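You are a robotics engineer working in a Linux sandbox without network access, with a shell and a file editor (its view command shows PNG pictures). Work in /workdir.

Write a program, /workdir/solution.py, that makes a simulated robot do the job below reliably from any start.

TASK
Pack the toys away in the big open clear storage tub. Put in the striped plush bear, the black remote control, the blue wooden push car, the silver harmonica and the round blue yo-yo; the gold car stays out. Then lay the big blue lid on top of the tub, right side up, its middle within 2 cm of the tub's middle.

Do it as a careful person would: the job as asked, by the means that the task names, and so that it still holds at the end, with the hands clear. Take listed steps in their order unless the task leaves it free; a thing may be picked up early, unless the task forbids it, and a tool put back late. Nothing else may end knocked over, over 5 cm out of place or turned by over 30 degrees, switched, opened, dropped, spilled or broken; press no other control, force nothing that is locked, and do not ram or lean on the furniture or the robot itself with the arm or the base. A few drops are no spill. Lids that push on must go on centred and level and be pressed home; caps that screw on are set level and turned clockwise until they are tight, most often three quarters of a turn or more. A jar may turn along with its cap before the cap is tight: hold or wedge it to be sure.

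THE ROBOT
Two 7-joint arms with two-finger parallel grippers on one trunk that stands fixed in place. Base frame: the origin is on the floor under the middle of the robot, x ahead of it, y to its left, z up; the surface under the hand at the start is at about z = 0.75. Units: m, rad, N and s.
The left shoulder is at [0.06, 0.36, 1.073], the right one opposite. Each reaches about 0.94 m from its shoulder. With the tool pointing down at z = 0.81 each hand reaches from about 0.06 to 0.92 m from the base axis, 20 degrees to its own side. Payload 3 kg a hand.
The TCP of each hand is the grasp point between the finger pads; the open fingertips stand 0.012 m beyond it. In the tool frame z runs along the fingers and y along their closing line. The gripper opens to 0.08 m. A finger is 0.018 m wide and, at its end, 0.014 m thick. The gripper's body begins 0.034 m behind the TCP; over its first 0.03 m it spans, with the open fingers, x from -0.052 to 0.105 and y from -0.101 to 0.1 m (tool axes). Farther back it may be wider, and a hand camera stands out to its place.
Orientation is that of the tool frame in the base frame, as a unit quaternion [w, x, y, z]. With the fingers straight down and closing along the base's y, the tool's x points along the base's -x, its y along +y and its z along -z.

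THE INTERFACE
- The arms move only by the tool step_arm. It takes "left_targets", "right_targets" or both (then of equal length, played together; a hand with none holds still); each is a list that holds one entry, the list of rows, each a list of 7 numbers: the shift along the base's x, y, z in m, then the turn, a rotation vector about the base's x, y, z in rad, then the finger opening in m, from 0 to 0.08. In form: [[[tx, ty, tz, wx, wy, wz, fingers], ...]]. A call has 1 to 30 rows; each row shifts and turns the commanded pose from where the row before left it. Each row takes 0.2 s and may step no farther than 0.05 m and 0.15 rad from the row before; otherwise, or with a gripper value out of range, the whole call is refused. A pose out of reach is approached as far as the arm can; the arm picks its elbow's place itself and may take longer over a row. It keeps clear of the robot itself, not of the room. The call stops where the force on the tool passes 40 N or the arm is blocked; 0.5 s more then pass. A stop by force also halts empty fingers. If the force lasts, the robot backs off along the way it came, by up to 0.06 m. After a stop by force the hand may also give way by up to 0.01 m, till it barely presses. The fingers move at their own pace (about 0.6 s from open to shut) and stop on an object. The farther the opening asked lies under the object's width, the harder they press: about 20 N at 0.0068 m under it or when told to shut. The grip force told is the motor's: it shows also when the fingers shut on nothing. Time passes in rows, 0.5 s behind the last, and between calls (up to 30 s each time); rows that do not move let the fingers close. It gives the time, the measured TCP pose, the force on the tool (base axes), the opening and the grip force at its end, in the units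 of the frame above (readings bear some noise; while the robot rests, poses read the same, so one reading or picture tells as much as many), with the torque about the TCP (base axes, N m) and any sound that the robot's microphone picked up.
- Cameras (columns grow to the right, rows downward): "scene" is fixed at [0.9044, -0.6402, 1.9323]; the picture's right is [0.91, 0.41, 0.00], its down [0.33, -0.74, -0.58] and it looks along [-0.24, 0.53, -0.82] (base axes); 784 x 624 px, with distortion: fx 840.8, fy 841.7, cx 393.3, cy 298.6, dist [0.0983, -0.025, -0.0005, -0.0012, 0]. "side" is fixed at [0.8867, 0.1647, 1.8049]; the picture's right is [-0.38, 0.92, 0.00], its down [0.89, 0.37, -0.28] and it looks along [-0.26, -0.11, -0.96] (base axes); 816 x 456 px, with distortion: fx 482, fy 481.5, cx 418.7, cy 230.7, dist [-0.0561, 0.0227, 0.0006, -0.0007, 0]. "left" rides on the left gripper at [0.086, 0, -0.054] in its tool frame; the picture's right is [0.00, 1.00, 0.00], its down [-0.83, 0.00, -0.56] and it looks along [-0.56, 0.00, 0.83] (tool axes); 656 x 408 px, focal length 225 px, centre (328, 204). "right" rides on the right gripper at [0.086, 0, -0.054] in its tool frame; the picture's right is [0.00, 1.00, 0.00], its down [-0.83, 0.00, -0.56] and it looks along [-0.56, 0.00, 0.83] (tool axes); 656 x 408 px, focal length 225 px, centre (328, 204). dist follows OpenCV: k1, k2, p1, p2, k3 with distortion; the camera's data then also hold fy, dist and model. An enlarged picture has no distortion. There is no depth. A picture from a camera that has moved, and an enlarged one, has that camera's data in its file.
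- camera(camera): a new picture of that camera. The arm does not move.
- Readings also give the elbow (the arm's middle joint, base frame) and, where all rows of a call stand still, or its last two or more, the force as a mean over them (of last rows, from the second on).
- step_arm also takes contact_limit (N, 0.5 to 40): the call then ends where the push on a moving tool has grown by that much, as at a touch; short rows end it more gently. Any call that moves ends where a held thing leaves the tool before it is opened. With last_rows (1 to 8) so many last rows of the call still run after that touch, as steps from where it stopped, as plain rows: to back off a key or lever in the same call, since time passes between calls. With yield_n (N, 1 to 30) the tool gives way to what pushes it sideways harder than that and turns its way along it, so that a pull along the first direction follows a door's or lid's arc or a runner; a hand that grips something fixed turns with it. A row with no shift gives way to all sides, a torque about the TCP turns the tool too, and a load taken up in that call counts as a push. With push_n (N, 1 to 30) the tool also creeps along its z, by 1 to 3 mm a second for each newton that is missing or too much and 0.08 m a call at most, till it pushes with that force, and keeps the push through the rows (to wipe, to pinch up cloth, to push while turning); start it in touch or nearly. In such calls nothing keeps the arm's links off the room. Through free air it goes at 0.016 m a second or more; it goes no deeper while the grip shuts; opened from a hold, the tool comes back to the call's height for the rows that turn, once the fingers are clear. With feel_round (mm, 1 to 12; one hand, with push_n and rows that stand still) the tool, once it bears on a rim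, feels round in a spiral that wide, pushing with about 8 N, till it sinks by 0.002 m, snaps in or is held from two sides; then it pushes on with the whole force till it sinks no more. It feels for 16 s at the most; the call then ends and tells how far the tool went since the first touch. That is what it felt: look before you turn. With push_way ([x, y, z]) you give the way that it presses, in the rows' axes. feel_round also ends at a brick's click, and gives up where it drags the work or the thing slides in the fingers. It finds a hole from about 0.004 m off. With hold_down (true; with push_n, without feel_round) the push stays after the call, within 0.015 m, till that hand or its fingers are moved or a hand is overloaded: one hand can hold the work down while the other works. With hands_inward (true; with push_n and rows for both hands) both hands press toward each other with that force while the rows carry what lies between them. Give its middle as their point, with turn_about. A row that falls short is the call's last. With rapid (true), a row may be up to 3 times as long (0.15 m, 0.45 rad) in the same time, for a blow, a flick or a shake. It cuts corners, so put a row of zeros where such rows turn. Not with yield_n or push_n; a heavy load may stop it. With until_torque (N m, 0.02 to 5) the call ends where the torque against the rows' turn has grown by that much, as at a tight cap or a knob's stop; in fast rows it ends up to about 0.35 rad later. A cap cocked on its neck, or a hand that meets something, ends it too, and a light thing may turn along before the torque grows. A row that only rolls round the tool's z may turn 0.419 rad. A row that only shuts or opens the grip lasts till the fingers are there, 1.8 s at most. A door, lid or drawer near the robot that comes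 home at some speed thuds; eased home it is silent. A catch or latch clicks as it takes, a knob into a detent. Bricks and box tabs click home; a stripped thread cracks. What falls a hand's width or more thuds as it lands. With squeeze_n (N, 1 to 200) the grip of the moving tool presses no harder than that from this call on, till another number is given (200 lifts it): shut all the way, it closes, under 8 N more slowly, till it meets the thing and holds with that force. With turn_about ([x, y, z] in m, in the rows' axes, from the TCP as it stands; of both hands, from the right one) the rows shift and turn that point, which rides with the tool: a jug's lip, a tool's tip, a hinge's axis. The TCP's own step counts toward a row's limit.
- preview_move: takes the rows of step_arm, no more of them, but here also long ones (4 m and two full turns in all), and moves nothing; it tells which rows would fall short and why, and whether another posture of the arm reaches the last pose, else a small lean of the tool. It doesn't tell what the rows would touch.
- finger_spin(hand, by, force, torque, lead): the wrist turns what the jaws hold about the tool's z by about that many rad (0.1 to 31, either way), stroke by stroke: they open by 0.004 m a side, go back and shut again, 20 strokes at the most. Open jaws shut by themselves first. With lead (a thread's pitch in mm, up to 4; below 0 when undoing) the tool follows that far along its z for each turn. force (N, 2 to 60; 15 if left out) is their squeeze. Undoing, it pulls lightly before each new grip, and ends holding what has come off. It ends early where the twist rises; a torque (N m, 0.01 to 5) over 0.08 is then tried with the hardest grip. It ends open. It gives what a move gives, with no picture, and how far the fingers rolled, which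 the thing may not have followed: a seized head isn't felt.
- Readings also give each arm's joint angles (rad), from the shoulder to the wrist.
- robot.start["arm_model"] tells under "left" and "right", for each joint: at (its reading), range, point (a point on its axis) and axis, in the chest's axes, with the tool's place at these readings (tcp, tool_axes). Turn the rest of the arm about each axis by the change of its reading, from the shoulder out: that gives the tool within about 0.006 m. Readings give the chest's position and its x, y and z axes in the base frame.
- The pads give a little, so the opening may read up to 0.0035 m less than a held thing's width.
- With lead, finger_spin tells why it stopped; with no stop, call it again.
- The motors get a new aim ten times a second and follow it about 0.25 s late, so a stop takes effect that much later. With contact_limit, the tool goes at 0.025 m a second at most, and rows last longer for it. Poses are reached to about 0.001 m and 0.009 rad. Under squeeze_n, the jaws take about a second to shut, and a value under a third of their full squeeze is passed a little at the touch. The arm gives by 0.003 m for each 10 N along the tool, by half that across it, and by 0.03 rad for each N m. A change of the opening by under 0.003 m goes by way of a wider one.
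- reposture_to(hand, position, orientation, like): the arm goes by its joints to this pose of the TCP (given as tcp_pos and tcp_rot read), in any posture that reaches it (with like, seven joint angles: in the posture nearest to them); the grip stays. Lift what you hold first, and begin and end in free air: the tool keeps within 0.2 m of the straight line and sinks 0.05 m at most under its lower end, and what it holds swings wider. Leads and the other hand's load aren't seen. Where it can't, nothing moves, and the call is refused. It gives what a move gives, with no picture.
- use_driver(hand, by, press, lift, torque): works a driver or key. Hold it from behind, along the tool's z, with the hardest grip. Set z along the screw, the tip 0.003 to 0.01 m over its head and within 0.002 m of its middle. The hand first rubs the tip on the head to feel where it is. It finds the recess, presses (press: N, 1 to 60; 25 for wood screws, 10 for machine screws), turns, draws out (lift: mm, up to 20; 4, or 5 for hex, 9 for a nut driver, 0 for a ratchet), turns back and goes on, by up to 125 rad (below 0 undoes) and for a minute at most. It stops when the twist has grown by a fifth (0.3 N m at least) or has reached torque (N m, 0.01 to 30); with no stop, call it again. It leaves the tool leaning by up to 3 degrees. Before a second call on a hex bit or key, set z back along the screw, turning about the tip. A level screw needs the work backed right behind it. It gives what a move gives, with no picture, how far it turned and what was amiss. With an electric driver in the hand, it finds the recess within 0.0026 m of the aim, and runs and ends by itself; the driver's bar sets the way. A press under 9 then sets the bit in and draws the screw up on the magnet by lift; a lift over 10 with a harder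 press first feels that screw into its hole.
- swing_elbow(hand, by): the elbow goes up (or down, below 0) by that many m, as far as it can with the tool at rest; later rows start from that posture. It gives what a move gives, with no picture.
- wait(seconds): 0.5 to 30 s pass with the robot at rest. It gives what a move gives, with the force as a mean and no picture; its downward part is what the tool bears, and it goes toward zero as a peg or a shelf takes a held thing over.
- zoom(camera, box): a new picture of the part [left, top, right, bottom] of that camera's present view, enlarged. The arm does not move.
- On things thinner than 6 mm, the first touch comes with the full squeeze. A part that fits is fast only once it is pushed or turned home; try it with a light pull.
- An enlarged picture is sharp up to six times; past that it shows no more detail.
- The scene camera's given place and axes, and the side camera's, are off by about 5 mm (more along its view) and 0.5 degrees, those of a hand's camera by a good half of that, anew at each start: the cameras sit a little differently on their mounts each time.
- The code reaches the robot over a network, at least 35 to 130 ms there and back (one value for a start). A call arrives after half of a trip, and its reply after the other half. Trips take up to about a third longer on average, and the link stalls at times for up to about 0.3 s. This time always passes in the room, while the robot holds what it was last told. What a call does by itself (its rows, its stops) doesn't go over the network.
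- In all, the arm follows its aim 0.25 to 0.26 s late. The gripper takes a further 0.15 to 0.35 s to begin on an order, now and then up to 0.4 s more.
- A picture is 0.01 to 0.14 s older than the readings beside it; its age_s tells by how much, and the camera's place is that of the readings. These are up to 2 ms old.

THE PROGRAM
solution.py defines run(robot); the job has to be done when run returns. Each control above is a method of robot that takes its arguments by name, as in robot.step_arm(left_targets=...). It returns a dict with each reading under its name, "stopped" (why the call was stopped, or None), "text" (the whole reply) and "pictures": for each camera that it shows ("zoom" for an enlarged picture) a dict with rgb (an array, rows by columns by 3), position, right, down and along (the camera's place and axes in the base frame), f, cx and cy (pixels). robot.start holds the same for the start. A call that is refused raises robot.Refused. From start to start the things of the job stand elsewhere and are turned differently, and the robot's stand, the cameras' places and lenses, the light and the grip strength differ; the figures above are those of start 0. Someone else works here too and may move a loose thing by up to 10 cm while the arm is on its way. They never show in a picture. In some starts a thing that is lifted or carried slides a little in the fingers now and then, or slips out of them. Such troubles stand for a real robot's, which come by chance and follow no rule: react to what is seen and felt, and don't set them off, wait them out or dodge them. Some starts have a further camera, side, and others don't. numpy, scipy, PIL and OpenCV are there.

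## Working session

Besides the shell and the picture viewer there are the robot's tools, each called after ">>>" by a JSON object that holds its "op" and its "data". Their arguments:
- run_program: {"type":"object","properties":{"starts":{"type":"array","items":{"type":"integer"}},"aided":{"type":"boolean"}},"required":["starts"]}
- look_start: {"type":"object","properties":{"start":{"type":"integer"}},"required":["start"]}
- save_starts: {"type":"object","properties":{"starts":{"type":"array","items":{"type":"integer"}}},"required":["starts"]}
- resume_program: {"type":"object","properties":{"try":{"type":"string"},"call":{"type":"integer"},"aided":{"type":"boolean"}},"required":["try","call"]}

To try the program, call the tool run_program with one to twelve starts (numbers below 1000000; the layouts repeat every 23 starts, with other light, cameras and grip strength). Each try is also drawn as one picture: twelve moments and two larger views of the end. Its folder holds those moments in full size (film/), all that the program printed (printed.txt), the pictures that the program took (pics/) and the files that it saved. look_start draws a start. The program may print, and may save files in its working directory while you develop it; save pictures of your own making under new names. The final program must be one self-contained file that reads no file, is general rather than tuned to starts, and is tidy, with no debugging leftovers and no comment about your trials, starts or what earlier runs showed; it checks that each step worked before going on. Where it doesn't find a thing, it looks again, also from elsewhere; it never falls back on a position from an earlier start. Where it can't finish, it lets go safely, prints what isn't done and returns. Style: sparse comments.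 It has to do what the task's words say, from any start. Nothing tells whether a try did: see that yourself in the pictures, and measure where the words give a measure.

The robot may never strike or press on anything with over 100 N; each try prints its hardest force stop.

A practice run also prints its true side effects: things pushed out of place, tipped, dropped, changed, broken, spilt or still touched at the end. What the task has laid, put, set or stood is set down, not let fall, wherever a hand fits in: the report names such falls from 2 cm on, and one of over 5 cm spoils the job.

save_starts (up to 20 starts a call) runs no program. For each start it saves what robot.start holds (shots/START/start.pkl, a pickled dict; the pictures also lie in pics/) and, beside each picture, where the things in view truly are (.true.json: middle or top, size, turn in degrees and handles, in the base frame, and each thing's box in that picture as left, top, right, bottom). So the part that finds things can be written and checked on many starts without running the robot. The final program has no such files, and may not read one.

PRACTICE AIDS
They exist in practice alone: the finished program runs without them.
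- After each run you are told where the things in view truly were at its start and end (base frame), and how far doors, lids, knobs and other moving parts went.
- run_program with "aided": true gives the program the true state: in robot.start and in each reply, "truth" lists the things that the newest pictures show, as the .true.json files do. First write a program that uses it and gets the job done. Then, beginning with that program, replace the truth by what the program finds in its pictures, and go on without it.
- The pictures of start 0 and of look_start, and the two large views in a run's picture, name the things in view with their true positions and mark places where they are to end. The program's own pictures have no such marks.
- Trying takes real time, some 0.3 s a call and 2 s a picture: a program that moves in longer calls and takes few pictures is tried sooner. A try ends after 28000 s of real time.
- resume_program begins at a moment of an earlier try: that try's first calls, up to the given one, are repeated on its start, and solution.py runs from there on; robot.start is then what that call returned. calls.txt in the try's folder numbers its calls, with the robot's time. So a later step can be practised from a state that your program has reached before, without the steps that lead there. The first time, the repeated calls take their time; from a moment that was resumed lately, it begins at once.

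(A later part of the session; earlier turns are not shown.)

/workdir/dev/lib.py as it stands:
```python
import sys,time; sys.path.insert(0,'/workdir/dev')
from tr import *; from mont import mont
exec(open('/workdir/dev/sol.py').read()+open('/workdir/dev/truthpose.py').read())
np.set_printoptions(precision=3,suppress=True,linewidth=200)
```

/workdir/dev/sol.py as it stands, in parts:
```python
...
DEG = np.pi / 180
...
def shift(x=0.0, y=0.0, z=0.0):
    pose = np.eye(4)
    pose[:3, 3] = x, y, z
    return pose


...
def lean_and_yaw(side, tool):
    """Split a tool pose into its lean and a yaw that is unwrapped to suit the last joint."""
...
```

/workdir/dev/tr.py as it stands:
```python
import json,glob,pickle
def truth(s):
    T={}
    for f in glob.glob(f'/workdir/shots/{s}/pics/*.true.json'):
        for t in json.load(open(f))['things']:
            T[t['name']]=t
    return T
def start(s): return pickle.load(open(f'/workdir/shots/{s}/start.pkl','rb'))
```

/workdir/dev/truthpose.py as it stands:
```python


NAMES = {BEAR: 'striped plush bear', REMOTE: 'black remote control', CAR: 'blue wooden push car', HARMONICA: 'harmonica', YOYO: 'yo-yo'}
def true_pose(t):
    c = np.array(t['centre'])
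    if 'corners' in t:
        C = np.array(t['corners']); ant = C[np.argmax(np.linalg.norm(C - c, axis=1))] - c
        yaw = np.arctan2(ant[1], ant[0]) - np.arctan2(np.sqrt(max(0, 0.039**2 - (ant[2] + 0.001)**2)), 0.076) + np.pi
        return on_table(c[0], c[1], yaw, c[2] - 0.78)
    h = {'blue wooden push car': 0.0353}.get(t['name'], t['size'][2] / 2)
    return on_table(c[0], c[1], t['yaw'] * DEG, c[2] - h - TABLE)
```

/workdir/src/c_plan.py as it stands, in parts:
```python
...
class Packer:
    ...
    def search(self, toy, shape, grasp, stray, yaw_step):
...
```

>>> {"op": "run_program", "data": {"starts": [47,48,49,53,56,58,61,64], "aided": true}}

```text
start 47: the program ran to its end; ended at 300 s after 132 calls; force stops 0; side effects: none; picture: runs/011_start47/film.png
truly, at the start (base frame, m): striped plush bear middle [0.607, -0.129, 0.78]; clear storage tub middle [0.524, 0.132, 0.804], turned -168.0 degrees; blue wooden push car middle [0.939, 0.319, 0.785], turned -37.0 degrees; black remote control middle [0.816, -0.159, 0.765], turned -94.0 degrees; yo-yo middle [0.902, 0.171, 0.768], turned -148.0 degrees; harmonica middle [0.723, 0.02, 0.76], turned 86.0 degrees; blue tub lid middle [0.378, -0.19, 0.757], turned -90.0 degrees; battery middle [0.61, 0.385, 0.761], turned 3.0 degrees; black reverse key middle [0.802, -0.156, 0.766], slid to -0.0 (shut 0.0, open 0.002); battery middle [0.61, 0.42, 0.761], turned 0.0 degrees; orange forward key middle [0.802, -0.125, 0.767], slid to -0.0 (shut 0.0, open 0.002); white battery tray middle [0.61, 0.42, 0.757], turned -90.0 degrees; left car door middle [0.728, -0.398, 0.779], turned to 0.0 degrees (shut 0.0, open 60.0); battery middle [0.61, 0.455, 0.761], turned -3.0 degrees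; rear axle middle [0.671, -0.432, 0.765], turned to -0.0 degrees (shut 0.0, open 360.0); gold toy car middle [0.723, -0.431, 0.781], turned -89.0 degrees
truly, at the end (base frame, m): striped plush bear middle [0.586, 0.149, 0.785]; clear storage tub middle [0.522, 0.133, 0.804], turned -168.0 degrees; blue wooden push car middle [0.509, 0.156, 0.811], turned -73.0 degrees; black remote control middle [0.509, 0.165, 0.769], turned -78.0 degrees; yo-yo middle [0.537, 0.063, 0.772], turned -104.0 degrees; harmonica middle [0.549, 0.189, 0.798], turned 91.0 degrees; blue tub lid middle [0.522, 0.133, 0.857], turned -78.0 degrees; battery middle [0.61, 0.455, 0.761], turned -3.0 degrees; battery middle [0.61, 0.42, 0.761], turned 0.0 degrees; battery middle [0.61, 0.385, 0.761], turned 3.0 degrees; white battery tray middle [0.61, 0.42, 0.757], turned -90.0 degrees; sponge middle [0.6, 0.595, 0.766]; rear push car wheels middle [0.498, 0.193, 0.792], turned to 11.1 degrees (shut 0.0, open 360.0); rear axle middle [0.671, -0.432, 0.765], turned to -0.0 degrees (shut 0.0, open 360.0); gold toy car middle [0.723, -0.431, 0.781], turned -89.0 degrees; right car door middle [0.729, -0.465, 0.779], turned to 0.0 degrees (shut 0.0, open 60.0)
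truly, parts that move: black reverse key slides from 0 (shut) to 2 (open) mm: -0 at the start, -0 to -0 on the way, -0 at the end; orange forward key slides from 0 (shut) to 2 (open) mm: -0 at the start, -0 to -0 on the way, -0 at the end; left car door turns from 0 (shut) to 60 (open) degrees: 0 at the start, 0 to 0 on the way, 0 at the end; rear axle turns from 0 (shut) to 360 (open) degrees: -0 at the start, -0 to -0 on the way, -0 at the end; right car door turns from 0 (shut) to 60 (open) degrees: 0 at the start, 0 to 0 on the way, 0 at the end; left front wheel turns from 0 (shut) to 360 (open) degrees: 0 at the start, 0 to 0 on the way, 0 at the end; kitchen scale tare button slides from 0 (shut) to 2 (open) mm: -0 at the start, -0 to -0 on the way, -0 at the end; rear push car wheels turns from 0 (shut) to 360 (open) degrees: 0 at the start, -0.6 to 11.1 on the way, 11.1 at the end

start 48: the program ran to its end; ended at 301 s after 128 calls; force stops 0; side effects: none; picture: runs/011_start48/film.png
truly, at the start (base frame, m): striped plush bear middle [0.601, -0.147, 0.78]; clear storage tub middle [0.49, 0.112, 0.804], turned -90.0 degrees; blue wooden push car middle [0.583, 0.287, 0.785], turned 173.0 degrees; black remote control middle [0.696, -0.261, 0.765], turned 154.0 degrees; yo-yo middle [0.67, 0.163, 0.768], turned -131.0 degrees; harmonica middle [0.679, 0.059, 0.76], turned -82.0 degrees; blue tub lid middle [0.37, -0.208, 0.757], turned -90.0 degrees; front push car wheels middle [0.545, 0.292, 0.766], turned to 0.0 degrees (shut 0.0, open 360.0); rear push car wheels middle [0.621, 0.282, 0.766], turned to 0.0 degrees (shut 0.0, open 360.0); black reverse key middle [0.704, -0.249, 0.766], slid to -0.0 (shut 0.0, open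 0.002); orange forward key middle [0.732, -0.261, 0.767], slid to -0.0 (shut 0.0, open 0.002); battery middle [0.56, 0.435, 0.761], turned 3.0 degrees; left car door middle [0.72, -0.416, 0.779], turned to 0.0 degrees (shut 0.0, open 60.0); rear axle middle [0.663, -0.45, 0.765], turned to -0.0 degrees (shut 0.0, open 360.0); battery middle [0.56, 0.47, 0.761], turned 0.0 degrees; gold toy car middle [0.715, -0.449, 0.781], turned -89.0 degrees
truly, at the end (base frame, m): striped plush bear middle [0.557, 0.112, 0.784]; clear storage tub middle [0.488, 0.113, 0.804], turned -90.0 degrees; blue wooden push car middle [0.429, 0.121, 0.789], turned 88.0 degrees; black remote control middle [0.487, 0.142, 0.769], turned -90.0 degrees; yo-yo middle [0.498, 0.05, 0.772], turned -28.0 degrees; harmonica middle [0.487, 0.149, 0.795], turned 90.0 degrees; blue tub lid middle [0.488, 0.112, 0.857], turned -90.0 degrees; battery middle [0.56, 0.47, 0.761], turned 0.0 degrees; battery middle [0.56, 0.505, 0.761], turned -3.0 degrees; battery middle [0.56, 0.435, 0.761], turned 3.0 degrees; white battery tray middle [0.56, 0.47, 0.757], turned -90.0 degrees; sponge middle [0.55, 0.645, 0.766]; rear axle middle [0.663, -0.45, 0.765], turned to -0.0 degrees (shut 0.0, open 360.0); gold toy car middle [0.715, -0.449, 0.781], turned -89.0 degrees; right car door middle [0.721, -0.483, 0.779], turned to 0.0 degrees (shut 0.0, open 60.0); left car door middle [0.72, -0.416, 0.779], turned to 0.0 degrees (shut 0.0, open 60.0)
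truly, parts that move: front push car wheels turns from 0 (shut) to 360 (open) degrees: 0 at the start, -5.5 to 0 on the way, -2.2 at the end; rear push car wheels turns from 0 (shut) to 360 (open) degrees: 0 at the start, -4.6 to 0 on the way, -4.6 at the end; black reverse key slides from 0 (shut) to 2 (open) mm: -0 at the start, -0 to -0 on the way, -0 at the end; orange forward key slides from 0 (shut) to 2 (open) mm: -0 at the start, -0 to -0 on the way, -0 at the end; left car door turns from 0 (shut) to 60 (open) degrees: 0 at the start, 0 to 0 on the way, 0 at the end; rear axle turns from 0 (shut) to 360 (open) degrees: -0 at the start, -0 to -0 on the way, -0 at the end; clear pencil case lid turns from 0 (shut) to 110 (open) degrees: 134.7 at the start, 134.7 to 134.7 on the way, 134.7 at the end; left front wheel turns from 0 (shut) to 360 (open) degrees: 0 at the start, 0 to 0 on the way, 0 at the end

start 49: the program ran to its end; ended at 372 s after 175 calls; force stops 0; side effects: none; picture: runs/011_start49/film.png
truly, at the start (base frame, m): striped plush bear middle [0.715, -0.239, 0.78]; clear storage tub middle [0.567, 0.218, 0.804], turned -142.0 degrees; blue wooden push car middle [0.864, 0.319, 0.785], turned -51.0 degrees; black remote control middle [0.725, -0.071, 0.765], turned 92.0 degrees; yo-yo middle [0.88, 0.033, 0.768], turned 162.0 degrees; harmonica middle [0.837, -0.095, 0.76], turned -87.0 degrees; blue tub lid middle [0.42, -0.184, 0.757], turned -90.0 degrees; left car door middle [0.77, -0.391, 0.779], turned to 0.0 degrees (shut 0.0, open 60.0); rear axle middle [0.713, -0.425, 0.765], turned to -0.0 degrees (shut 0.0, open 360.0); gold toy car middle [0.765, -0.424, 0.781], turned -89.0 degrees; battery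 middle [0.61, 0.435, 0.761], turned 3.0 degrees; left front wheel middle [0.817, -0.387, 0.765], turned to 0.0 degrees (shut 0.0, open 360.0); battery middle [0.61, 0.47, 0.761], turned 0.0 degrees; white battery tray middle [0.61, 0.47, 0.757], turned -90.0 degrees
truly, at the end (base frame, m): striped plush bear middle [0.621, 0.261, 0.785]; clear storage tub middle [0.568, 0.217, 0.804], turned -142.0 degrees; blue wooden push car middle [0.532, 0.182, 0.789], turned -52.0 degrees; black remote control middle [0.586, 0.19, 0.769], turned 128.0 degrees; yo-yo middle [0.535, 0.271, 0.772], turned -58.0 degrees; harmonica middle [0.586, 0.184, 0.799], turned -53.0 degrees; blue tub lid middle [0.568, 0.217, 0.857], turned -52.0 degrees; battery middle [0.61, 0.47, 0.761], turned 0.0 degrees; battery middle [0.61, 0.505, 0.761], turned -3.0 degrees; battery middle [0.61, 0.435, 0.761], turned 3.0 degrees; white battery tray middle [0.61, 0.47, 0.757], turned -90.0 degrees; sponge middle [0.6, 0.645, 0.766]; rear push car wheels middle [0.509, 0.212, 0.77], turned to -8.0 degrees (shut 0.0, open 360.0); rear axle middle [0.713, -0.425, 0.765], turned to -0.0 degrees (shut 0.0, open 360.0)
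truly, parts that move: left car door turns from 0 (shut) to 60 (open) degrees: 0 at the start, 0 to 0 on the way, 0 at the end; rear axle turns from 0 (shut) to 360 (open) degrees: -0 at the start, -0 to -0 on the way, -0 at the end; left front wheel turns from 0 (shut) to 360 (open) degrees: 0 at the start, 0 to 0 on the way, 0 at the end; rear push car wheels turns from 0 (shut) to 360 (open) degrees: 0 at the start, -8 to 0 on the way, -8 at the end; right car door turns from 0 (shut) to 60 (open) degrees: 0 at the start, 0 to 0 on the way, 0 at the end; front push car wheels turns from 0 (shut) to 360 (open) degrees: 0 at the start, -6.7 to 0 on the way, -6.7 at the end; clear pencil case lid turns from 0 (shut) to 110 (open) degrees: 134.7 at the start, 134.7 to 134.7 on the way, 134.7 at the end; blue pencil case lid turns from 0 (shut) to 110 (open) degrees: -0 at the start, -0 to -0 on the way, -0 at the end

start 53: the program ran to its end; ended at 334 s after 156 calls; force stops 0; side effects: clear case was pushed out of place; blue case was pushed out of place; pink box was pushed out of place; clear case lid was changed; picture: runs/011_start53/film.png
truly, at the start (base frame, m): striped plush bear middle [0.641, -0.214, 0.78]; clear storage tub middle [0.57, 0.151, 0.804], turned 86.0 degrees; blue wooden push car middle [0.742, 0.348, 0.785], turned -33.0 degrees; black remote control middle [0.771, -0.181, 0.765], turned -108.0 degrees; yo-yo middle [0.884, 0.127, 0.768], turned 110.0 degrees; harmonica middle [0.884, 0.028, 0.76], turned 141.0 degrees; blue tub lid middle [0.401, -0.14, 0.757], turned -90.0 degrees; rear push car wheels middle [0.71, 0.369, 0.766], turned to 0.0 degrees (shut 0.0, open 360.0); battery middle [0.56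, 0.435, 0.761], turned 3.0 degrees; front push car wheels middle [0.774, 0.327, 0.766], turned to 0.0 degrees (shut 0.0, open 360.0); rear axle middle [0.694, -0.382, 0.765], turned to -0.0 degrees (shut 0.0, open 360.0); left car door middle [0.751, -0.348, 0.779], turned to 0.0 degrees (shut 0.0, open 60.0); battery middle [0.56, 0.47, 0.761], turned 0.0 degrees; white battery tray middle [0.56, 0.47, 0.757], turned -90.0 degrees; orange forward key middle [0.766, -0.145, 0.767], slid to -0.0 (shut 0.0, open 0.002); gold toy car middle [0.746, -0.381, 0.781], turned -89.0 degrees
truly, at the end (base frame, m): striped plush bear middle [0.567, 0.082, 0.785]; clear storage tub middle [0.57, 0.151, 0.804], turned 86.0 degrees; blue wooden push car middle [0.58, 0.208, 0.789], turned -3.0 degrees; black remote control middle [0.605, 0.152, 0.768], turned 176.0 degrees; yo-yo middle [0.506, 0.157, 0.772], turned -49.0 degrees; harmonica middle [0.602, 0.15, 0.796], turned -9.0 degrees; blue tub lid middle [0.57, 0.151, 0.857], turned -94.0 degrees; battery middle [0.56, 0.47, 0.761], turned 0.0 degrees; battery middle [0.56, 0.435, 0.761], turned 3.0 degrees; battery middle [0.56, 0.505, 0.761], turned -3.0 degrees; white battery tray middle [0.56, 0.47, 0.757], turned -90.0 degrees; sponge middle [0.55, 0.645, 0.766]; rear push car wheels middle [0.542, 0.209, 0.77], turned to -7.4 degrees (shut 0.0, open 360.0); rear axle middle [0.694, -0.382, 0.765], turned to -1.3 degrees (shut 0.0, open 360.0); plastic cup middle [0.675, 0.67, 0.8], turned -90.0 degrees; kitchen scale tare button middle [0.729, 0.47, 0.769], slid to -0.0 (shut 0.0, open 0.002)
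truly, parts that move: rear push car wheels turns from 0 (shut) to 360 (open) degrees: 0 at the start, -8.6 to 0 on the way, -7.4 at the end; front push car wheels turns from 0 (shut) to 360 (open) degrees: 0 at the start, -5 to 0 on the way, -2.2 at the end; rear axle turns from 0 (shut) to 360 (open) degrees: -0 at the start, -1.3 to -0 on the way, -1.3 at the end; left car door turns from 0 (shut) to 60 (open) degrees: 0 at the start, 0 to 0 on the way, 0 at the end; orange forward key slides from 0 (shut) to 2 (open) mm: -0 at the start, -0 to 2.5 on the way, -0 at the end; black reverse key slides from 0 (shut) to 2 (open) mm: -0 at the start, -0 to -0 on the way, -0 at the end; right car door turns from 0 (shut) to 60 (open) degrees: 0 at the start, 0 to 0 on the way, 0 at the end; left front wheel turns from 0 (shut) to 360 (open) degrees: 0 at the start, -1 to 0 on the way, -1 at the end

start 56: the program ran to its end; ended at 319 s after 148 calls; force stops 0; side effects: none; picture: runs/011_start56/film.png
truly, at the start (base frame, m): striped plush bear middle [0.593, -0.158, 0.78]; clear storage tub middle [0.525, 0.224, 0.804], turned 124.0 degrees; blue wooden push car middle [0.932, 0.156, 0.785], turned 108.0 degrees; black remote control middle [0.805, -0.13, 0.765], turned -145.0 degrees; yo-yo middle [0.791, 0.248, 0.768], turned 71.0 degrees; harmonica middle [0.832, 0.085, 0.76], turned 45.0 degrees; blue tub lid middle [0.383, -0.14, 0.757], turned -90.0 degrees; battery middle [0.61, 0.435, 0.761], turned 3.0 degrees; battery middle [0.61, 0.47, 0.761], turned 0.0 degrees; white battery tray middle [0.61, 0.47, 0.757], turned -90.0 degrees; battery middle [0.61, 0.505, 0.761], turned -3.0 degrees; left car door middle [0.733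, -0.348, 0.779], turned to 0.0 degrees (shut 0.0, open 60.0); rear axle middle [0.676, -0.382, 0.765], turned to -0.0 degrees (shut 0.0, open 360.0); gold toy car middle [0.728, -0.381, 0.781], turned -89.0 degrees; right car door middle [0.734, -0.415, 0.779], turned to 0.0 degrees (shut 0.0, open 60.0); left front wheel middle [0.78, -0.344, 0.765], turned to 0.0 degrees (shut 0.0, open 360.0)
truly, at the end (base frame, m): striped plush bear middle [0.471, 0.186, 0.786]; clear storage tub middle [0.526, 0.226, 0.804], turned 124.0 degrees; blue wooden push car middle [0.571, 0.262, 0.789], turned 122.0 degrees; black remote control middle [0.51, 0.253, 0.769], turned -56.0 degrees; yo-yo middle [0.545, 0.153, 0.772], turned -61.0 degrees; harmonica middle [0.507, 0.259, 0.795], turned 123.0 degrees; blue tub lid middle [0.527, 0.226, 0.857], turned -56.0 degrees; battery middle [0.61, 0.47, 0.761], turned 0.0 degrees; battery middle [0.61, 0.505, 0.761], turned -3.0 degrees; battery middle [0.61, 0.435, 0.761], turned 3.0 degrees; white battery tray middle [0.61, 0.47, 0.757], turned -90.0 degrees; front push car wheels middle [0.551, 0.294, 0.77], turned to 5.3 degrees (shut 0.0, open 360.0); sponge middle [0.6, 0.645, 0.766]; rear axle middle [0.676, -0.382, 0.765], turned to -0.0 degrees (shut 0.0, open 360.0); rear push car wheels middle [0.591, 0.23, 0.77], turned to -38.4 degrees (shut 0.0, open 360.0); right car door middle [0.734, -0.415, 0.779], turned to 0.0 degrees (shut 0.0, open 60.0)
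truly, parts that move: left car door turns from 0 (shut) to 60 (open) degrees: 0 at the start, 0 to 0 on the way, 0 at the end; rear axle turns from 0 (shut) to 360 (open) degrees: -0 at the start, -0 to -0 on the way, -0 at the end; right car door turns from 0 (shut) to 60 (open) degrees: 0 at the start, 0 to 0 on the way, 0 at the end; left front wheel turns from 0 (shut) to 360 (open) degrees: 0 at the start, 0 to 0 on the way, 0 at the end; black reverse key slides from 0 (shut) to 2 (open) mm: -0 at the start, -0 to -0 on the way, -0 at the end; orange forward key slides from 0 (shut) to 2 (open) mm: -0 at the start, -0 to -0 on the way, -0 at the end; front push car wheels turns from 0 (shut) to 360 (open) degrees: 0 at the start, -10.4 to 13.8 on the way, 5.3 at the end; rear push car wheels turns from 0 (shut) to 360 (open) degrees: 0 at the start, -38.4 to 0 on the way, -38.4 at the end

start 58: the program ran to its end; ended at 296 s after 130 calls; force stops 0; side effects: none; picture: runs/011_start58/film.png
truly, at the start (base frame, m): striped plush bear middle [0.666, -0.042, 0.78]; clear storage tub middle [0.565, 0.298, 0.804], turned -88.0 degrees; blue wooden push car middle [0.823, 0.409, 0.785], turned 92.0 degrees; black remote control middle [0.823, -0.047, 0.765], turned -55.0 degrees; yo-yo middle [0.803, 0.07, 0.768], turned 51.0 degrees; harmonica middle [0.731, 0.117, 0.76], turned -88.0 degrees; blue tub lid middle [0.42, -0.037, 0.757], turned -90.0 degrees; rear axle middle [0.713, -0.279, 0.765], turned to -0.0 degrees (shut 0.0, open 360.0); left car door middle [0.77, -0.245, 0.779], turned to 0.0 degrees (shut 0.0, open 60.0); gold toy car middle [0.765, -0.278, 0.781], turned -89.0 degrees; battery middle [0.61, 0.485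, 0.761], turned 3.0 degrees; orange forward key middle [0.791, -0.029, 0.767], slid to -0.0 (shut 0.0, open 0.002); right car door middle [0.771, -0.312, 0.779], turned to 0.0 degrees (shut 0.0, open 60.0); battery middle [0.61, 0.52, 0.761], turned 0.0 degrees; left front wheel middle [0.817, -0.241, 0.765], turned to 0.0 degrees (shut 0.0, open 360.0); white battery tray middle [0.61, 0.52, 0.757], turned -90.0 degrees
truly, at the end (base frame, m): striped plush bear middle [0.634, 0.303, 0.785]; clear storage tub middle [0.566, 0.298, 0.804], turned -87.0 degrees; blue wooden push car middle [0.519, 0.289, 0.789], turned -88.0 degrees; black remote control middle [0.572, 0.275, 0.769], turned 93.0 degrees; yo-yo middle [0.572, 0.368, 0.772], turned -114.0 degrees; harmonica middle [0.56, 0.258, 0.796], turned -88.0 degrees; blue tub lid middle [0.566, 0.298, 0.857], turned -89.0 degrees; rear push car wheels middle [0.518, 0.327, 0.77], turned to -6.3 degrees (shut 0.0, open 360.0); battery middle [0.61, 0.485, 0.761], turned 3.0 degrees; battery middle [0.61, 0.52, 0.761], turned 0.0 degrees; white battery tray middle [0.61, 0.52, 0.757], turned -90.0 degrees; battery middle [0.61, 0.555, 0.761], turned -3.0 degrees; front push car wheels middle [0.521, 0.251, 0.77], turned to 6.8 degrees (shut 0.0, open 360.0); orange forward key middle [0.59, 0.243, 0.77], slid to -0.0 (shut 0.0, open 0.002); sponge middle [0.6, 0.695, 0.766]
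truly, parts that move: rear axle turns from 0 (shut) to 360 (open) degrees: -0 at the start, -0 to -0 on the way, -0 at the end; left car door turns from 0 (shut) to 60 (open) degrees: 0 at the start, 0 to 0 on the way, 0 at the end; orange forward key slides from 0 (shut) to 2 (open) mm: -0 at the start, -0 to -0 on the way, -0 at the end; right car door turns from 0 (shut) to 60 (open) degrees: 0 at the start, 0 to 0 on the way, 0 at the end; left front wheel turns from 0 (shut) to 360 (open) degrees: 0 at the start, 0 to 0 on the way, 0 at the end; rear push car wheels turns from 0 (shut) to 360 (open) degrees: 0 at the start, -12.6 to 6.9 on the way, -6.3 at the end; right front wheel turns from 0 (shut) to 360 (open) degrees: 0 at the start, 0 to 0 on the way, 0 at the end; black reverse key slides from 0 (shut) to 2 (open) mm: -0 at the start, -0 to -0 on the way, -0 at the end

start 61: the program ran to its end; ended at 322 s after 150 calls; force stops 0; side effects: none; picture: runs/011_start61/film.png
truly, at the start (base frame, m): striped plush bear middle [0.655, 0.007, 0.78]; clear storage tub middle [0.528, 0.23, 0.804], turned -90.0 degrees; blue wooden push car middle [0.922, 0.136, 0.785], turned -122.0 degrees; black remote control middle [0.796, -0.189, 0.765], turned -23.0 degrees; yo-yo middle [0.869, -0.039, 0.768], turned -92.0 degrees; harmonica middle [0.719, 0.172, 0.76], turned 40.0 degrees; blue tub lid middle [0.408, -0.09, 0.757], turned -90.0 degrees; left car door middle [0.758, -0.298, 0.779], turned to 0.0 degrees (shut 0.0, open 60.0); battery middle [0.66, 0.485, 0.761], turned 3.0 degrees; rear axle middle [0.701, -0.332, 0.765], turned to -0.0 degrees (shut 0.0, open 360.0); gold toy car middle [0.753, -0.331, 0.781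], turned -89.0 degrees; right car door middle [0.759, -0.365, 0.779], turned to 0.0 degrees (shut 0.0, open 60.0); battery middle [0.66, 0.52, 0.761], turned 0.0 degrees; white battery tray middle [0.66, 0.52, 0.757], turned -90.0 degrees; left front wheel middle [0.805, -0.294, 0.765], turned to 0.0 degrees (shut 0.0, open 360.0)
truly, at the end (base frame, m): striped plush bear middle [0.593, 0.233, 0.785]; clear storage tub middle [0.527, 0.23, 0.804], turned -90.0 degrees; blue wooden push car middle [0.47, 0.235, 0.789], turned 92.0 degrees; black remote control middle [0.527, 0.259, 0.769], turned -96.0 degrees; yo-yo middle [0.526, 0.171, 0.772], turned 162.0 degrees; harmonica middle [0.522, 0.271, 0.795], turned 90.0 degrees; blue tub lid middle [0.527, 0.231, 0.857], turned -90.0 degrees; front push car wheels middle [0.469, 0.273, 0.77], turned to -10.6 degrees (shut 0.0, open 360.0); battery middle [0.66, 0.485, 0.761], turned 3.0 degrees; battery middle [0.66, 0.52, 0.761], turned 0.0 degrees; white battery tray middle [0.66, 0.52, 0.757], turned -90.0 degrees; battery middle [0.66, 0.555, 0.761], turned -3.0 degrees; rear push car wheels middle [0.471, 0.198, 0.77], turned to -10.0 degrees (shut 0.0, open 360.0); rear axle middle [0.701, -0.332, 0.765], turned to -0.0 degrees (shut 0.0, open 360.0); sponge middle [0.65, 0.695, 0.766]
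truly, parts that move: left car door turns from 0 (shut) to 60 (open) degrees: 0 at the start, 0 to 0 on the way, 0 at the end; rear axle turns from 0 (shut) to 360 (open) degrees: -0 at the start, -0 to -0 on the way, -0 at the end; right car door turns from 0 (shut) to 60 (open) degrees: 0 at the start, 0 to 0 on the way, 0 at the end; left front wheel turns from 0 (shut) to 360 (open) degrees: 0 at the start, 0 to 0 on the way, 0 at the end; orange forward key slides from 0 (shut) to 2 (open) mm: -0 at the start, -0 to -0 on the way, -0 at the end; black reverse key slides from 0 (shut) to 2 (open) mm: -0 at the start, -0 to -0 on the way, -0 at the end; front push car wheels turns from 0 (shut) to 360 (open) degrees: 0 at the start, -11 to 0 on the way, -10.6 at the end; rear push car wheels turns from 0 (shut) to 360 (open) degrees: 0 at the start, -10 to 1.3 on the way, -10 at the end

start 64: the program ran to its end; ended at 326 s after 147 calls; force stops 0; side effects: none; picture: runs/011_start64/film.png
truly, at the start (base frame, m): striped plush bear middle [0.646, -0.153, 0.78]; clear storage tub middle [0.471, 0.121, 0.804], turned 60.0 degrees; blue wooden push car middle [0.899, 0.225, 0.785], turned -146.0 degrees; black remote control middle [0.771, -0.352, 0.765], turned 5.0 degrees; yo-yo middle [0.701, 0.213, 0.768], turned -158.0 degrees; harmonica middle [0.876, 0.047, 0.76], turned -172.0 degrees; blue tub lid middle [0.401, -0.19, 0.757], turned -90.0 degrees; battery middle [0.56, 0.385, 0.761], turned 3.0 degrees; battery middle [0.56, 0.42, 0.761], turned 0.0 degrees; white battery tray middle [0.56, 0.42, 0.757], turned -90.0 degrees; battery middle [0.56, 0.455, 0.761], turned -3.0 degrees; kitchen scale tare button middle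 [0.729, 0.42, 0.769], slid to -0.0 (shut 0.0, open 0.002)
truly, at the end (base frame, m): striped plush bear middle [0.533, 0.093, 0.786]; clear storage tub middle [0.471, 0.121, 0.804], turned 60.0 degrees; blue wooden push car middle [0.422, 0.137, 0.789], turned -123.0 degrees; black remote control middle [0.449, 0.097, 0.769], turned 58.0 degrees; yo-yo middle [0.521, 0.174, 0.772], turned -119.0 degrees; harmonica middle [0.446, 0.083, 0.795], turned 60.0 degrees; blue tub lid middle [0.471, 0.121, 0.857], turned -119.0 degrees; battery middle [0.56, 0.455, 0.761], turned -3.0 degrees; battery middle [0.56, 0.42, 0.761], turned 0.0 degrees; battery middle [0.56, 0.385, 0.761], turned 3.0 degrees; white battery tray middle [0.56, 0.42, 0.757], turned -90.0 degrees; sponge middle [0.55, 0.595, 0.766]; plastic cup middle [0.675, 0.62, 0.8], turned -90.0 degrees; rear axle middle [0.696, -0.432, 0.765], turned to 1.4 degrees (shut 0.0, open 360.0); rear push car wheels middle [0.443, 0.169, 0.77], turned to -4.3 degrees (shut 0.0, open 360.0); kitchen scale tare button middle [0.729, 0.42, 0.769], slid to -0.0 (shut 0.0, open 0.002)
truly, parts that move: kitchen scale tare button slides from 0 (shut) to 2 (open) mm: -0 at the start, -0 to -0 on the way, -0 at the end; rear axle turns from 0 (shut) to 360 (open) degrees: -0 at the start, -0 to 6.1 on the way, 1.4 at the end; orange forward key slides from 0 (shut) to 2 (open) mm: -0 at the start, -0 to -0 on the way, -0 at the end; left car door turns from 0 (shut) to 60 (open) degrees: 0 at the start, 0 to 0 on the way, 0 at the end; black reverse key slides from 0 (shut) to 2 (open) mm: -0 at the start, -0 to -0 on the way, -0 at the end; front push car wheels turns from 0 (shut) to 360 (open) degrees: 0 at the start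, 0 to 1.4 on the way, 1.4 at the end; clear pencil case lid turns from 0 (shut) to 110 (open) degrees: 134.7 at the start, 134.7 to 134.7 on the way, 134.7 at the end; left front wheel turns from 0 (shut) to 360 (open) degrees: 0 at the start, 0 to 7.9 on the way, 3.1 at the end
```

```bash
cd /workdir; cut -c1-200 runs/011_start53/printed.txt | head -32; for s in 47 48 49 56 58 61 64; do echo == $s; grep -E "STOP|moved|at True" runs/011_start$s/printed.txt | grep -v "lid moved \[" | cut -c1-150; done
```

```text
plush bear plan (right 0.000 0.006 0.014) draw None Grip(x=0.0, z=0.038, width=0.066, angle=0.0, y=0.0, firm=True) [ 0. -0.]
at False [ 0. -0.  0.]
width 0.025
   in hand [ 0.001 -0.    -0.001] w 0.025 tilt None
release [ 0.001 -0.002 -0.002] fall 0.006
   in hand [ 0.001 -0.001 -0.001] w 0.025 tilt None
   [call 23 t 46] striped plush bear moved [ 0.002 -0.006 -0.002] tilt None
rest error [ 0.002 -0.01   0.002] tub [0.57  0.151]
remote control plan (right 0.000 0.012 0.015) draw None Grip(x=0.024, z=0.022, width=0.024, angle=0.0, y=0.0, firm=True) [ 0. -0.]
at False [ 0.001 -0.002 -0.002]
width 0.025
   [call 33] STOP stopped in row 20 (right hand): the held thing left the tool; the commanded pose is now the measured one
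rest error [ 0.128 -0.274 -0.004] tub [0.57  0.151]
remote control plan (right 0.000 0.012 0.015) draw None Grip(x=0.024, z=0.022, width=0.024, angle=0.0, y=0.0, firm=True) [ 0. -0.]
at False [ 0.001 -0.003 -0.   ]
width 0.025
   [call 44] STOP stopped in row 10 (right hand): the held thing left the tool; the commanded pose is now the measured one
rest error [ 0.115 -0.3   -0.005] tub [0.57  0.151]
remote control plan (right 0.000 0.012 0.015) draw None Grip(x=0.024, z=0.022, width=0.024, angle=0.0, y=0.0, firm=True) [ 0. -0.]
   [call 51 t 100] black remote control moved [ 0.042 -0.026  0.   ] tilt 90
at False [-0.001  0.     0.001]
moved late
remote control plan (right 0.000 0.012 0.015) draw None Grip(x=0.024, z=0.022, width=0.024, angle=0.0, y=0.0, firm=True) [ 0. -0.]
at False [-0.001  0.     0.001]
width 0.029
   in hand [-0.001  0.001 -0.001] w 0.029 tilt 90
release [-0.001  0.001 -0.001] fall 0.012
   in hand [-0.001  0.001 -0.001] w 0.029 tilt 90
   [call 65 t 134] black remote control moved [-0.001  0.    -0.01 ] tilt 90
rest error [-0.001 -0.    -0.001] tub [0.57  0.151]
push car plan (left 0.000 0.000 0.004) draw None Grip(x=-0.0085, z=0.055, width=0.057, angle=1.5707963267948966, y=0.0, firm=True) [ 0. -0.]
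at False [-0.     0.001 -0.001]
== 47
   [call 22 t 46] striped plush bear moved [ 0.008  0.002 -0.001] tilt None
   [call 37 t 86] black remote control moved [ 0.001  0.    -0.009] tilt 0
   [call 52 t 124] blue wooden push car moved [ 0.002 -0.002 -0.004] tilt 2
   [call 59 t 142] harmonica moved [ 0.091 -0.01   0.   ] tilt 0
moved late
   [call 73 t 175] blue wooden push car moved [-0.006 -0.001  0.   ] tilt 2
   [call 73 t 175] harmonica moved [-0.016  0.008 -0.026] tilt 48
   [call 74 t 177] harmonica moved [-0.002  0.01  -0.008] tilt 53
   [call 100 t 244] yo-yo moved [ 0.004 -0.004 -0.017] tilt 0
== 48
   [call 23 t 50] striped plush bear moved [ 0.004  0.    -0.001] tilt None
   [call 24 t 53] striped plush bear moved [ 0.006  0.    -0.001] tilt None
   [call 38 t 90] black remote control moved [ 0.     0.    -0.011] tilt 0
   [call 81 t 197] blue wooden push car moved [-0.005  0.     0.   ] tilt 0
   [call 97 t 246] yo-yo moved [ 0.001 -0.002 -0.014] tilt 0
== 49
   [call 23 t 51] striped plush bear moved [ 0.003  0.004 -0.001] tilt None
   [call 38 t 93] black remote control moved [-0.002  0.002 -0.01 ] tilt 0
   [call 77 t 168] harmonica moved [0.005 0.    0.   ] tilt 0
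   [call 95 t 201] harmonica moved [-0.008 -0.001 -0.078] tilt 0
   [call 103 t 219] harmonica moved [0.019 0.067 0.   ] tilt 0
moved late
   [call 113] STOP stopped in row 12 (left hand): the held thing left the tool; the commanded pose is now the measured one
   [call 144 t 318] yo-yo moved [ 0.008 -0.006 -0.014] tilt 0
== 56
   [call 23 t 49] striped plush bear moved [-0.005 -0.004  0.   ] tilt None
   [call 37 t 84] black remote control moved [ 0.001 -0.002 -0.012] tilt 0
   [call 61] STOP stopped in row 8 (left hand): the held thing left the tool; the commanded pose is now the measured one
   [call 87] STOP stopped in row 8 (left hand): the held thing left the tool; the commanded pose is now the measured one
   [call 102 t 224] blue wooden push car moved [0.007 0.003 0.   ] tilt 0
   [call 102 t 224] harmonica moved [ 0.003  0.    -0.01 ] tilt 2
   [call 117 t 268] yo-yo moved [-0.003 -0.004 -0.011] tilt 0
== 58
   [call 23 t 50] striped plush bear moved [ 0.005  0.002 -0.002] tilt None
   [call 52 t 122] black remote control moved [ 0.001  0.    -0.005] tilt 0
   [call 99 t 245] yo-yo moved [ 0.001  0.002 -0.011] tilt 0
== 61
   [call 23 t 47] striped plush bear moved [ 0.005  0.001 -0.001] tilt None
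   [call 37 t 82] black remote control moved [ 0.004 -0.002 -0.011] tilt 0
   [call 87] STOP stopped in row 8 (left hand): the held thing left the tool; the commanded pose is now the measured one
   [call 102 t 223] blue wooden push car moved [-0.005 -0.002  0.   ] tilt 0
   [call 119 t 270] yo-yo moved [-0.001  0.006 -0.013] tilt 0
== 64
   [call 23 t 47] striped plush bear moved [ 0.005 -0.003 -0.004] tilt None
at True [-0.002  0.     0.007]
moved late
at True [ 0.    -0.     0.007]
moved late
   [call 52 t 113] black remote control moved [ 0.     0.001 -0.006] tilt 0
   [call 68 t 157] blue wooden push car moved [ 0.004  0.    -0.012] tilt 0
   [call 85 t 191] harmonica moved [ 0.061 -0.01   0.   ] tilt 0
moved late
   [call 115 t 271] yo-yo moved [ 0.006  0.    -0.013] tilt 0
```

View /workdir/runs/011_start53/film.png

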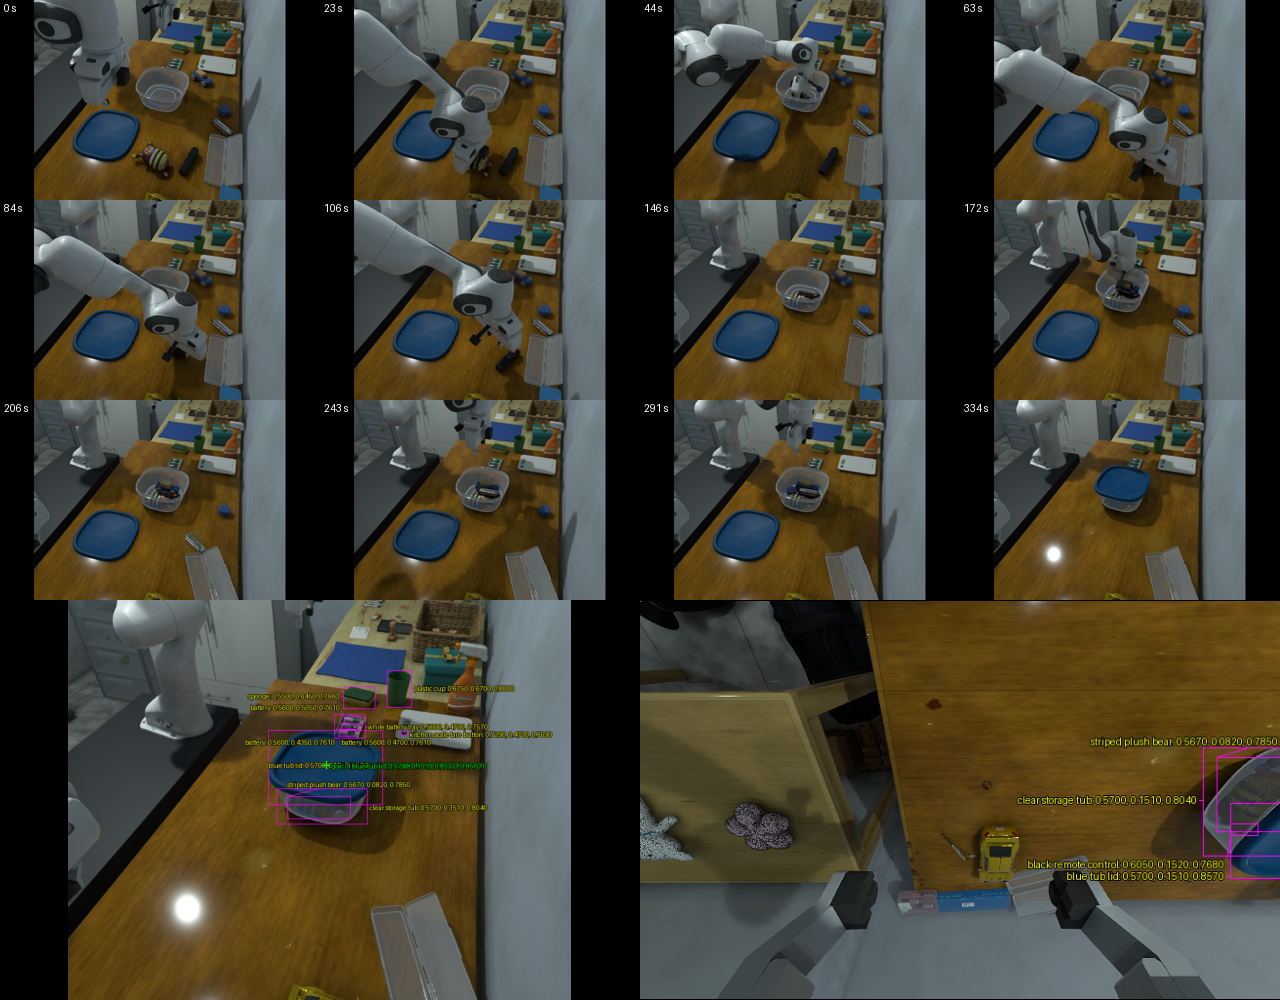

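```bash
cd /workdir; f(){ sed -e 's/Grip(//; s/angle=1.5707963267948966/a=90/; s/; the commanded.*//' | cut -c1-170; }; for s in 49 56 61; do echo == $s; grep -B4 -A2 -E "STOP|-0.078" runs/011_start$s/printed.txt | f; done; echo; grep -B3 -A3 "call 52 t 124" runs/011_start47/printed.txt | f;  grep -B1 -A2 "at True" runs/011_start64/printed.txt | f; echo; grep -h "in hand" runs/011*/printed.txt | python3 -c "
import sys,re
for l in sys.stdin:
    v=[float(x) for x in re.search(r'\[(.*)\]',l)[1].split()]
    if max(map(abs,v))>.0035: print(l.strip())"; for s in 47 48 53 58; do grep -E "^(lid|lifted)" runs/011_start$s/printed.txt | sed "s/'centre'://; s/'//g"; done
```

```text
== 49
width 0.027
   in hand [-0.006 -0.    -0.014] w 0.027 tilt 18
release [ 0.122 -0.154  0.052] fall 0.007
   in hand [-0.005 -0.001 -0.014] w 0.027 tilt 16
   [call 95 t 201] harmonica moved [-0.008 -0.001 -0.078] tilt 0
rest error [ 0.113 -0.155 -0.034] tub [0.567 0.217]
harmonica plan (left 0.000 0.002 0.016) draw None x=0.0, z=0.018, width=0.028, angle=0.0, y=0.0, firm=True) [ 0. -0.]
--
moved late
harmonica plan (left 3.500 0.002 0.018) draw None x=0.0, z=0.018, width=0.028, angle=0.0, y=0.0, firm=True) [1.251 7.902]
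at False [0.002 0.001 0.001]
width 0.028
   [call 113] STOP stopped in row 12 (left hand): the held thing left the tool
rest error [ 0.149 -0.075 -0.03 ] tub [0.567 0.217]
harmonica plan (left 4.000 0.002 0.016) draw None x=0.0, z=0.018, width=0.028, angle=0.0, y=0.0, firm=True) [ 0. -0.]
== 56
width 0.060
push car plan (left 0.000 0.000 0.005) draw None x=-0.0085, z=0.055, width=0.057, a=90, y=0.0, firm=True) [ 0. -0.]
at False [ 0.001 -0.    -0.001]
width 0.056
   [call 61] STOP stopped in row 8 (left hand): the held thing left the tool
rest error [ 0.264  0.103 -0.004] tub [0.526 0.224]
push car plan (left 0.000 0.000 0.005) draw None x=-0.0085, z=0.055, width=0.057, a=90, y=0.0, firm=True) [ 0. -0.]
--
rest error [-0.001 -0.001 -0.   ] tub [0.526 0.224]
harmonica plan (left 2.005 0.007 0.021) draw None x=0.0, z=0.018, width=0.028, angle=0.0, y=0.0, firm=True) [ 21.92 -21.92]
at False [ 0.002  0.    -0.001]
width 0.028
   [call 87] STOP stopped in row 8 (left hand): the held thing left the tool
rest error [ 0.326 -0.176 -0.034] tub [0.526 0.224]
harmonica plan (left 2.005 0.007 0.021) draw None x=0.0, z=0.018, width=0.028, angle=0.0, y=0.0, firm=True) [ 21.534 -22.3  ]
== 61
width 0.028
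harmonica plan (left 0.000 0.004 0.017) draw None x=0.0, z=0.018, width=0.028, angle=0.0, y=0.0, firm=True) [ 0. -0.]
at False [ 0.     0.    -0.001]
width 0.028
   [call 87] STOP stopped in row 8 (left hand): the held thing left the tool
rest error [ 0.256 -0.101 -0.034] tub [0.528 0.23 ]
harmonica plan (left 0.000 0.004 0.017) draw None x=0.0, z=0.018, width=0.028, angle=0.0, y=0.0, firm=True) [ 0. -0.]

   in hand [ 0.002 -0.     0.003] w 0.039 tilt 0
release [ 0.001  0.    -0.005] fall 0.006
   in hand [0.001 0.    0.004] w 0.039 tilt 0
   [call 52 t 124] blue wooden push car moved [ 0.002 -0.002 -0.004] tilt 2
rest error [ 0.003 -0.003  0.001] tub [0.522 0.131]
harmonica plan (right 2.938 0.005 0.059) draw None x=0.0, z=0.018, width=0.028, angle=0.0, y=0.0, firm=True) [30.924 -2.162]
   [call 59 t 142] harmonica moved [ 0.091 -0.01   0.   ] tilt 0
remote control plan (right 0.000 0.013 0.015) draw None x=0.024, z=0.022, width=0.024, angle=0.0, y=0.0, firm=True) [ 0. -0.]
at True [-0.002  0.     0.007]
moved late
remote control plan (right 0.000 0.013 0.015) draw None x=0.024, z=0.022, width=0.024, angle=0.0, y=0.0, firm=True) [ 0. -0.]
at True [ 0.    -0.     0.007]
moved late
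remote control plan (right 0.000 0.013 0.015) draw None x=0.024, z=0.022, width=0.024, angle=0.0, y=0.0, firm=True) [ 0. -0.]

in hand [0.001 0.    0.004] w 0.039 tilt 0
in hand [-0.006 -0.    -0.014] w 0.027 tilt 18
in hand [-0.005 -0.001 -0.014] w 0.027 tilt 16
in hand [-0.     0.    -0.005] w 0.025 tilt 0
in hand [-0.     0.001 -0.005] w 0.025 tilt 0
lid right [ 0.117 -0.     0.017] 1
lid width 0.016 0.766
lifted { [0.38, -0.19, 0.933], yaw: -90.0, tilt: 12} 0.015
lid held { [0.523, 0.133, 0.933], yaw: -78.0, tilt: 12} [ 0.122 -0.002  0.018] 0.015
lid held { [0.523, 0.131, 0.925], yaw: -78.0, tilt: 1} [ 0.122 -0.002  0.016] 0.015
lid held { [0.522, 0.132, 0.877], yaw: -78.0, tilt: 1} [ 0.122 -0.002  0.014] 0.015
lid down 0.868 [13.291  2.078  0.   ]
lid left [0.    0.117 0.017] 0
lid width 0.016 0.766
lifted { [0.368, -0.209, 0.932], yaw: -90.0, tilt: 13} 0.015
lid held { [0.488, 0.113, 0.932], yaw: -90.0, tilt: 13} [0.001 0.123 0.017] 0.015
lid held { [0.488, 0.113, 0.924], yaw: -90.0, tilt: 1} [0.001 0.122 0.016] 0.015
lid held { [0.489, 0.112, 0.876], yaw: -90.0, tilt: 1} [0.001 0.123 0.015] 0.015
lid down 0.868 [ 1.207 13.972  0.   ]
lid left [-0.117  0.     0.017] 2
lid width 0.016 0.767
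lifted { [0.4, -0.143, 0.936], yaw: -90.0, tilt: 12} 0.015
lid held { [0.568, 0.148, 0.941], yaw: -94.0, tilt: 8} [-0.122  0.001  0.02 ] 0.012
lid held { [0.569, 0.151, 0.928], yaw: -94.0, tilt: 1} [-0.122  0.001  0.018] 0.012
lid held { [0.569, 0.151, 0.878], yaw: -94.0, tilt: 2} [-0.122  0.     0.014] 0.012
lid down 0.870 [-10.458  -0.185   0.   ]
lid left [-0.117  0.     0.017] 0
lid width 0.016 0.766
lifted { [0.422, -0.038, 0.943], yaw: -90.0, tilt: 8} 0.016
lid held { [0.566, 0.297, 0.944], yaw: -88.0, tilt: 8} [-0.121 -0.001  0.017] 0.016
lid held { [0.566, 0.299, 0.927], yaw: -88.0, tilt: 1} [-0.121 -0.     0.016] 0.016
lid held { [0.566, 0.299, 0.877], yaw: -88.0, tilt: 2} [-0.121 -0.001  0.012] 0.016
lid down 0.867 [-9.499 -1.654  0.   ]
```

```bash
cd /workdir; grep -B8 "release \[ 0.122" runs/011_start49/printed.txt | cut -c1-200; cat > /tmp/v2.py <<'E'
import sys; sys.path.insert(0,'/workdir/dev')
from lib import *
S=pickle.load(open(f'runs/{sys.argv[1]}/shots.pkl','rb'))
for s in S:
    if sys.argv[2] not in s['tag']: continue
    h=s['side']; L=s['last']; q=np.array(L[h+'_joint angles'])
    pose=shift(*L[h+'_tcp_pos']); pose[:3,:3]=Rotation.from_quat(np.roll(L[h+'_tcp_rot'],-1)).as_matrix()
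    l,y,tw=lean_and_yaw(h,pose)
    print(s['tag'][:12].ljust(12),h[0],q.round(2),'tw %.2f'%tw,l/DEG,pose[:3,3],L['clock'])
E
python3 /tmp/v2.py 011_start49 harm; sed -n 86,97p runs/011_start49/calls.txt
```

```text
harmonica plan (right 4.533 0.007 0.020) draw (right 4.533 [-0.046 -0.004  0.   ] 0.004) Grip(x=0.0, z=0.018, width=0.028, angle=0.0, y=0.0, firm=True) [23.559 -4.579]
at False [-0.002 -0.     0.056]
width 0.000
   [call 77 t 168] harmonica moved [0.005 0.    0.   ] tilt 0
harmonica plan (right 5.005 0.007 0.021) draw None Grip(x=0.0, z=0.018, width=0.028, angle=0.0, y=0.0, firm=True) [30.529 -5.383]
at False [-0.001 -0.001  0.014]
width 0.027
   in hand [-0.006 -0.    -0.014] w 0.027 tilt 18
release [ 0.122 -0.154  0.052] fall 0.007
hover harmon r [ 2.86 -1.56 -1.73  0.91 -1.16  1.16 -0.83] tw 0.25 [23.209 -4.789  0.   ] [ 0.837 -0.094  0.864] 142.5
down harmoni r [ 2.86 -1.72 -1.54  0.89 -1.41  1.2  -0.82] tw 0.24 [23.093 -5.111  0.   ] [ 0.836 -0.096  0.824] 145.0
drawn harmon r [ 2.76 -1.45 -1.81  1.1  -1.06  1.09 -0.77] tw 0.24 [23.739 -5.294  0.   ] [ 0.82  -0.098  0.887] 154.3
hover harmon r [ 2.85 -1.57 -1.69  0.92 -1.19  1.18 -0.83] tw 0.26 [23.433 -4.478  0.   ] [ 0.836 -0.096  0.869] 158.4
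down harmoni r [ 2.86 -1.72 -1.53  0.89 -1.41  1.21 -0.84] tw 0.26 [23.433 -4.478  0.   ] [ 0.834 -0.096  0.824] 161.1
drawn harmon r [ 2.72 -1.43 -1.82  1.16 -1.05  1.08 -0.77] tw 0.26 [23.58  -4.806  0.   ] [ 0.811 -0.1    0.886] 170.9
hover harmon r [ 2.8  -1.54 -1.78  0.97 -0.99  1.04 -0.92] tw 0.28 [30.705 -5.739  0.   ] [ 0.84  -0.096  0.868] 175.1
down harmoni r [ 2.86 -1.74 -1.69  0.86 -1.17  1.03 -0.98] tw 0.29 [30.705 -5.739  0.   ] [ 0.839 -0.097  0.782] 179.9
carry harmon r [ 2.85 -1.52 -1.59  1.35 -1.64  1.36  0.7 ] tw -0.93 [  6.651 -12.181   0.   ] [0.729 0.024 0.907] 187.8
hover harmon l [ 0.68  0.79 -0.27  1.44  0.24  0.93 -2.7 ] tw -1.78 [-0.103 -0.235  0.   ] [0.705 0.031 0.868] 217.6
down harmoni l [ 0.66  0.98 -0.25  1.39  0.28  0.8  -2.71] tw -1.78 [-0.103 -0.235  0.   ] [0.705 0.029 0.767] 223.0
hover harmon l [ 0.55  0.85 -0.24  1.31  0.23  1.14 -3.04] tw -2.14 [1.207 7.845 0.   ] [0.724 0.095 0.869] 230.5
down harmoni l [ 0.53  1.02 -0.22  1.28  0.26  1.01 -3.06] tw -2.14 [1.207 7.845 0.   ] [0.724 0.097 0.768] 235.8
hover harmon l [ 0.58  0.8  -0.3   1.43  0.26  0.95 -2.86] tw -1.94 [0.107 0.233 0.   ] [0.74  0.11  0.871] 250.7
down harmoni l [ 0.56  0.98 -0.26  1.39  0.3   0.82 -2.87] tw -1.93 [0.11  0.119 0.   ] [0.74  0.11  0.771] 256.0
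carry harmon l [ 1.01  0.38 -0.73  2.12  0.46  0.86 -0.93] tw 0.20 [-4.262  5.394  0.   ] [0.587 0.185 0.907] 264.5
86 186.9 s step_arm
87 187.8 s step_arm
88 187.9 s camera
89 189.6 s step_arm
90 192.0 s step_arm
91 196.1 s step_arm
92 197.3 s step_arm
93 198.3 s step_arm
94 199.2 s step_arm
95 200.6 s step_arm
96 202.7 s step_arm
97 204.2 s step_arm
```

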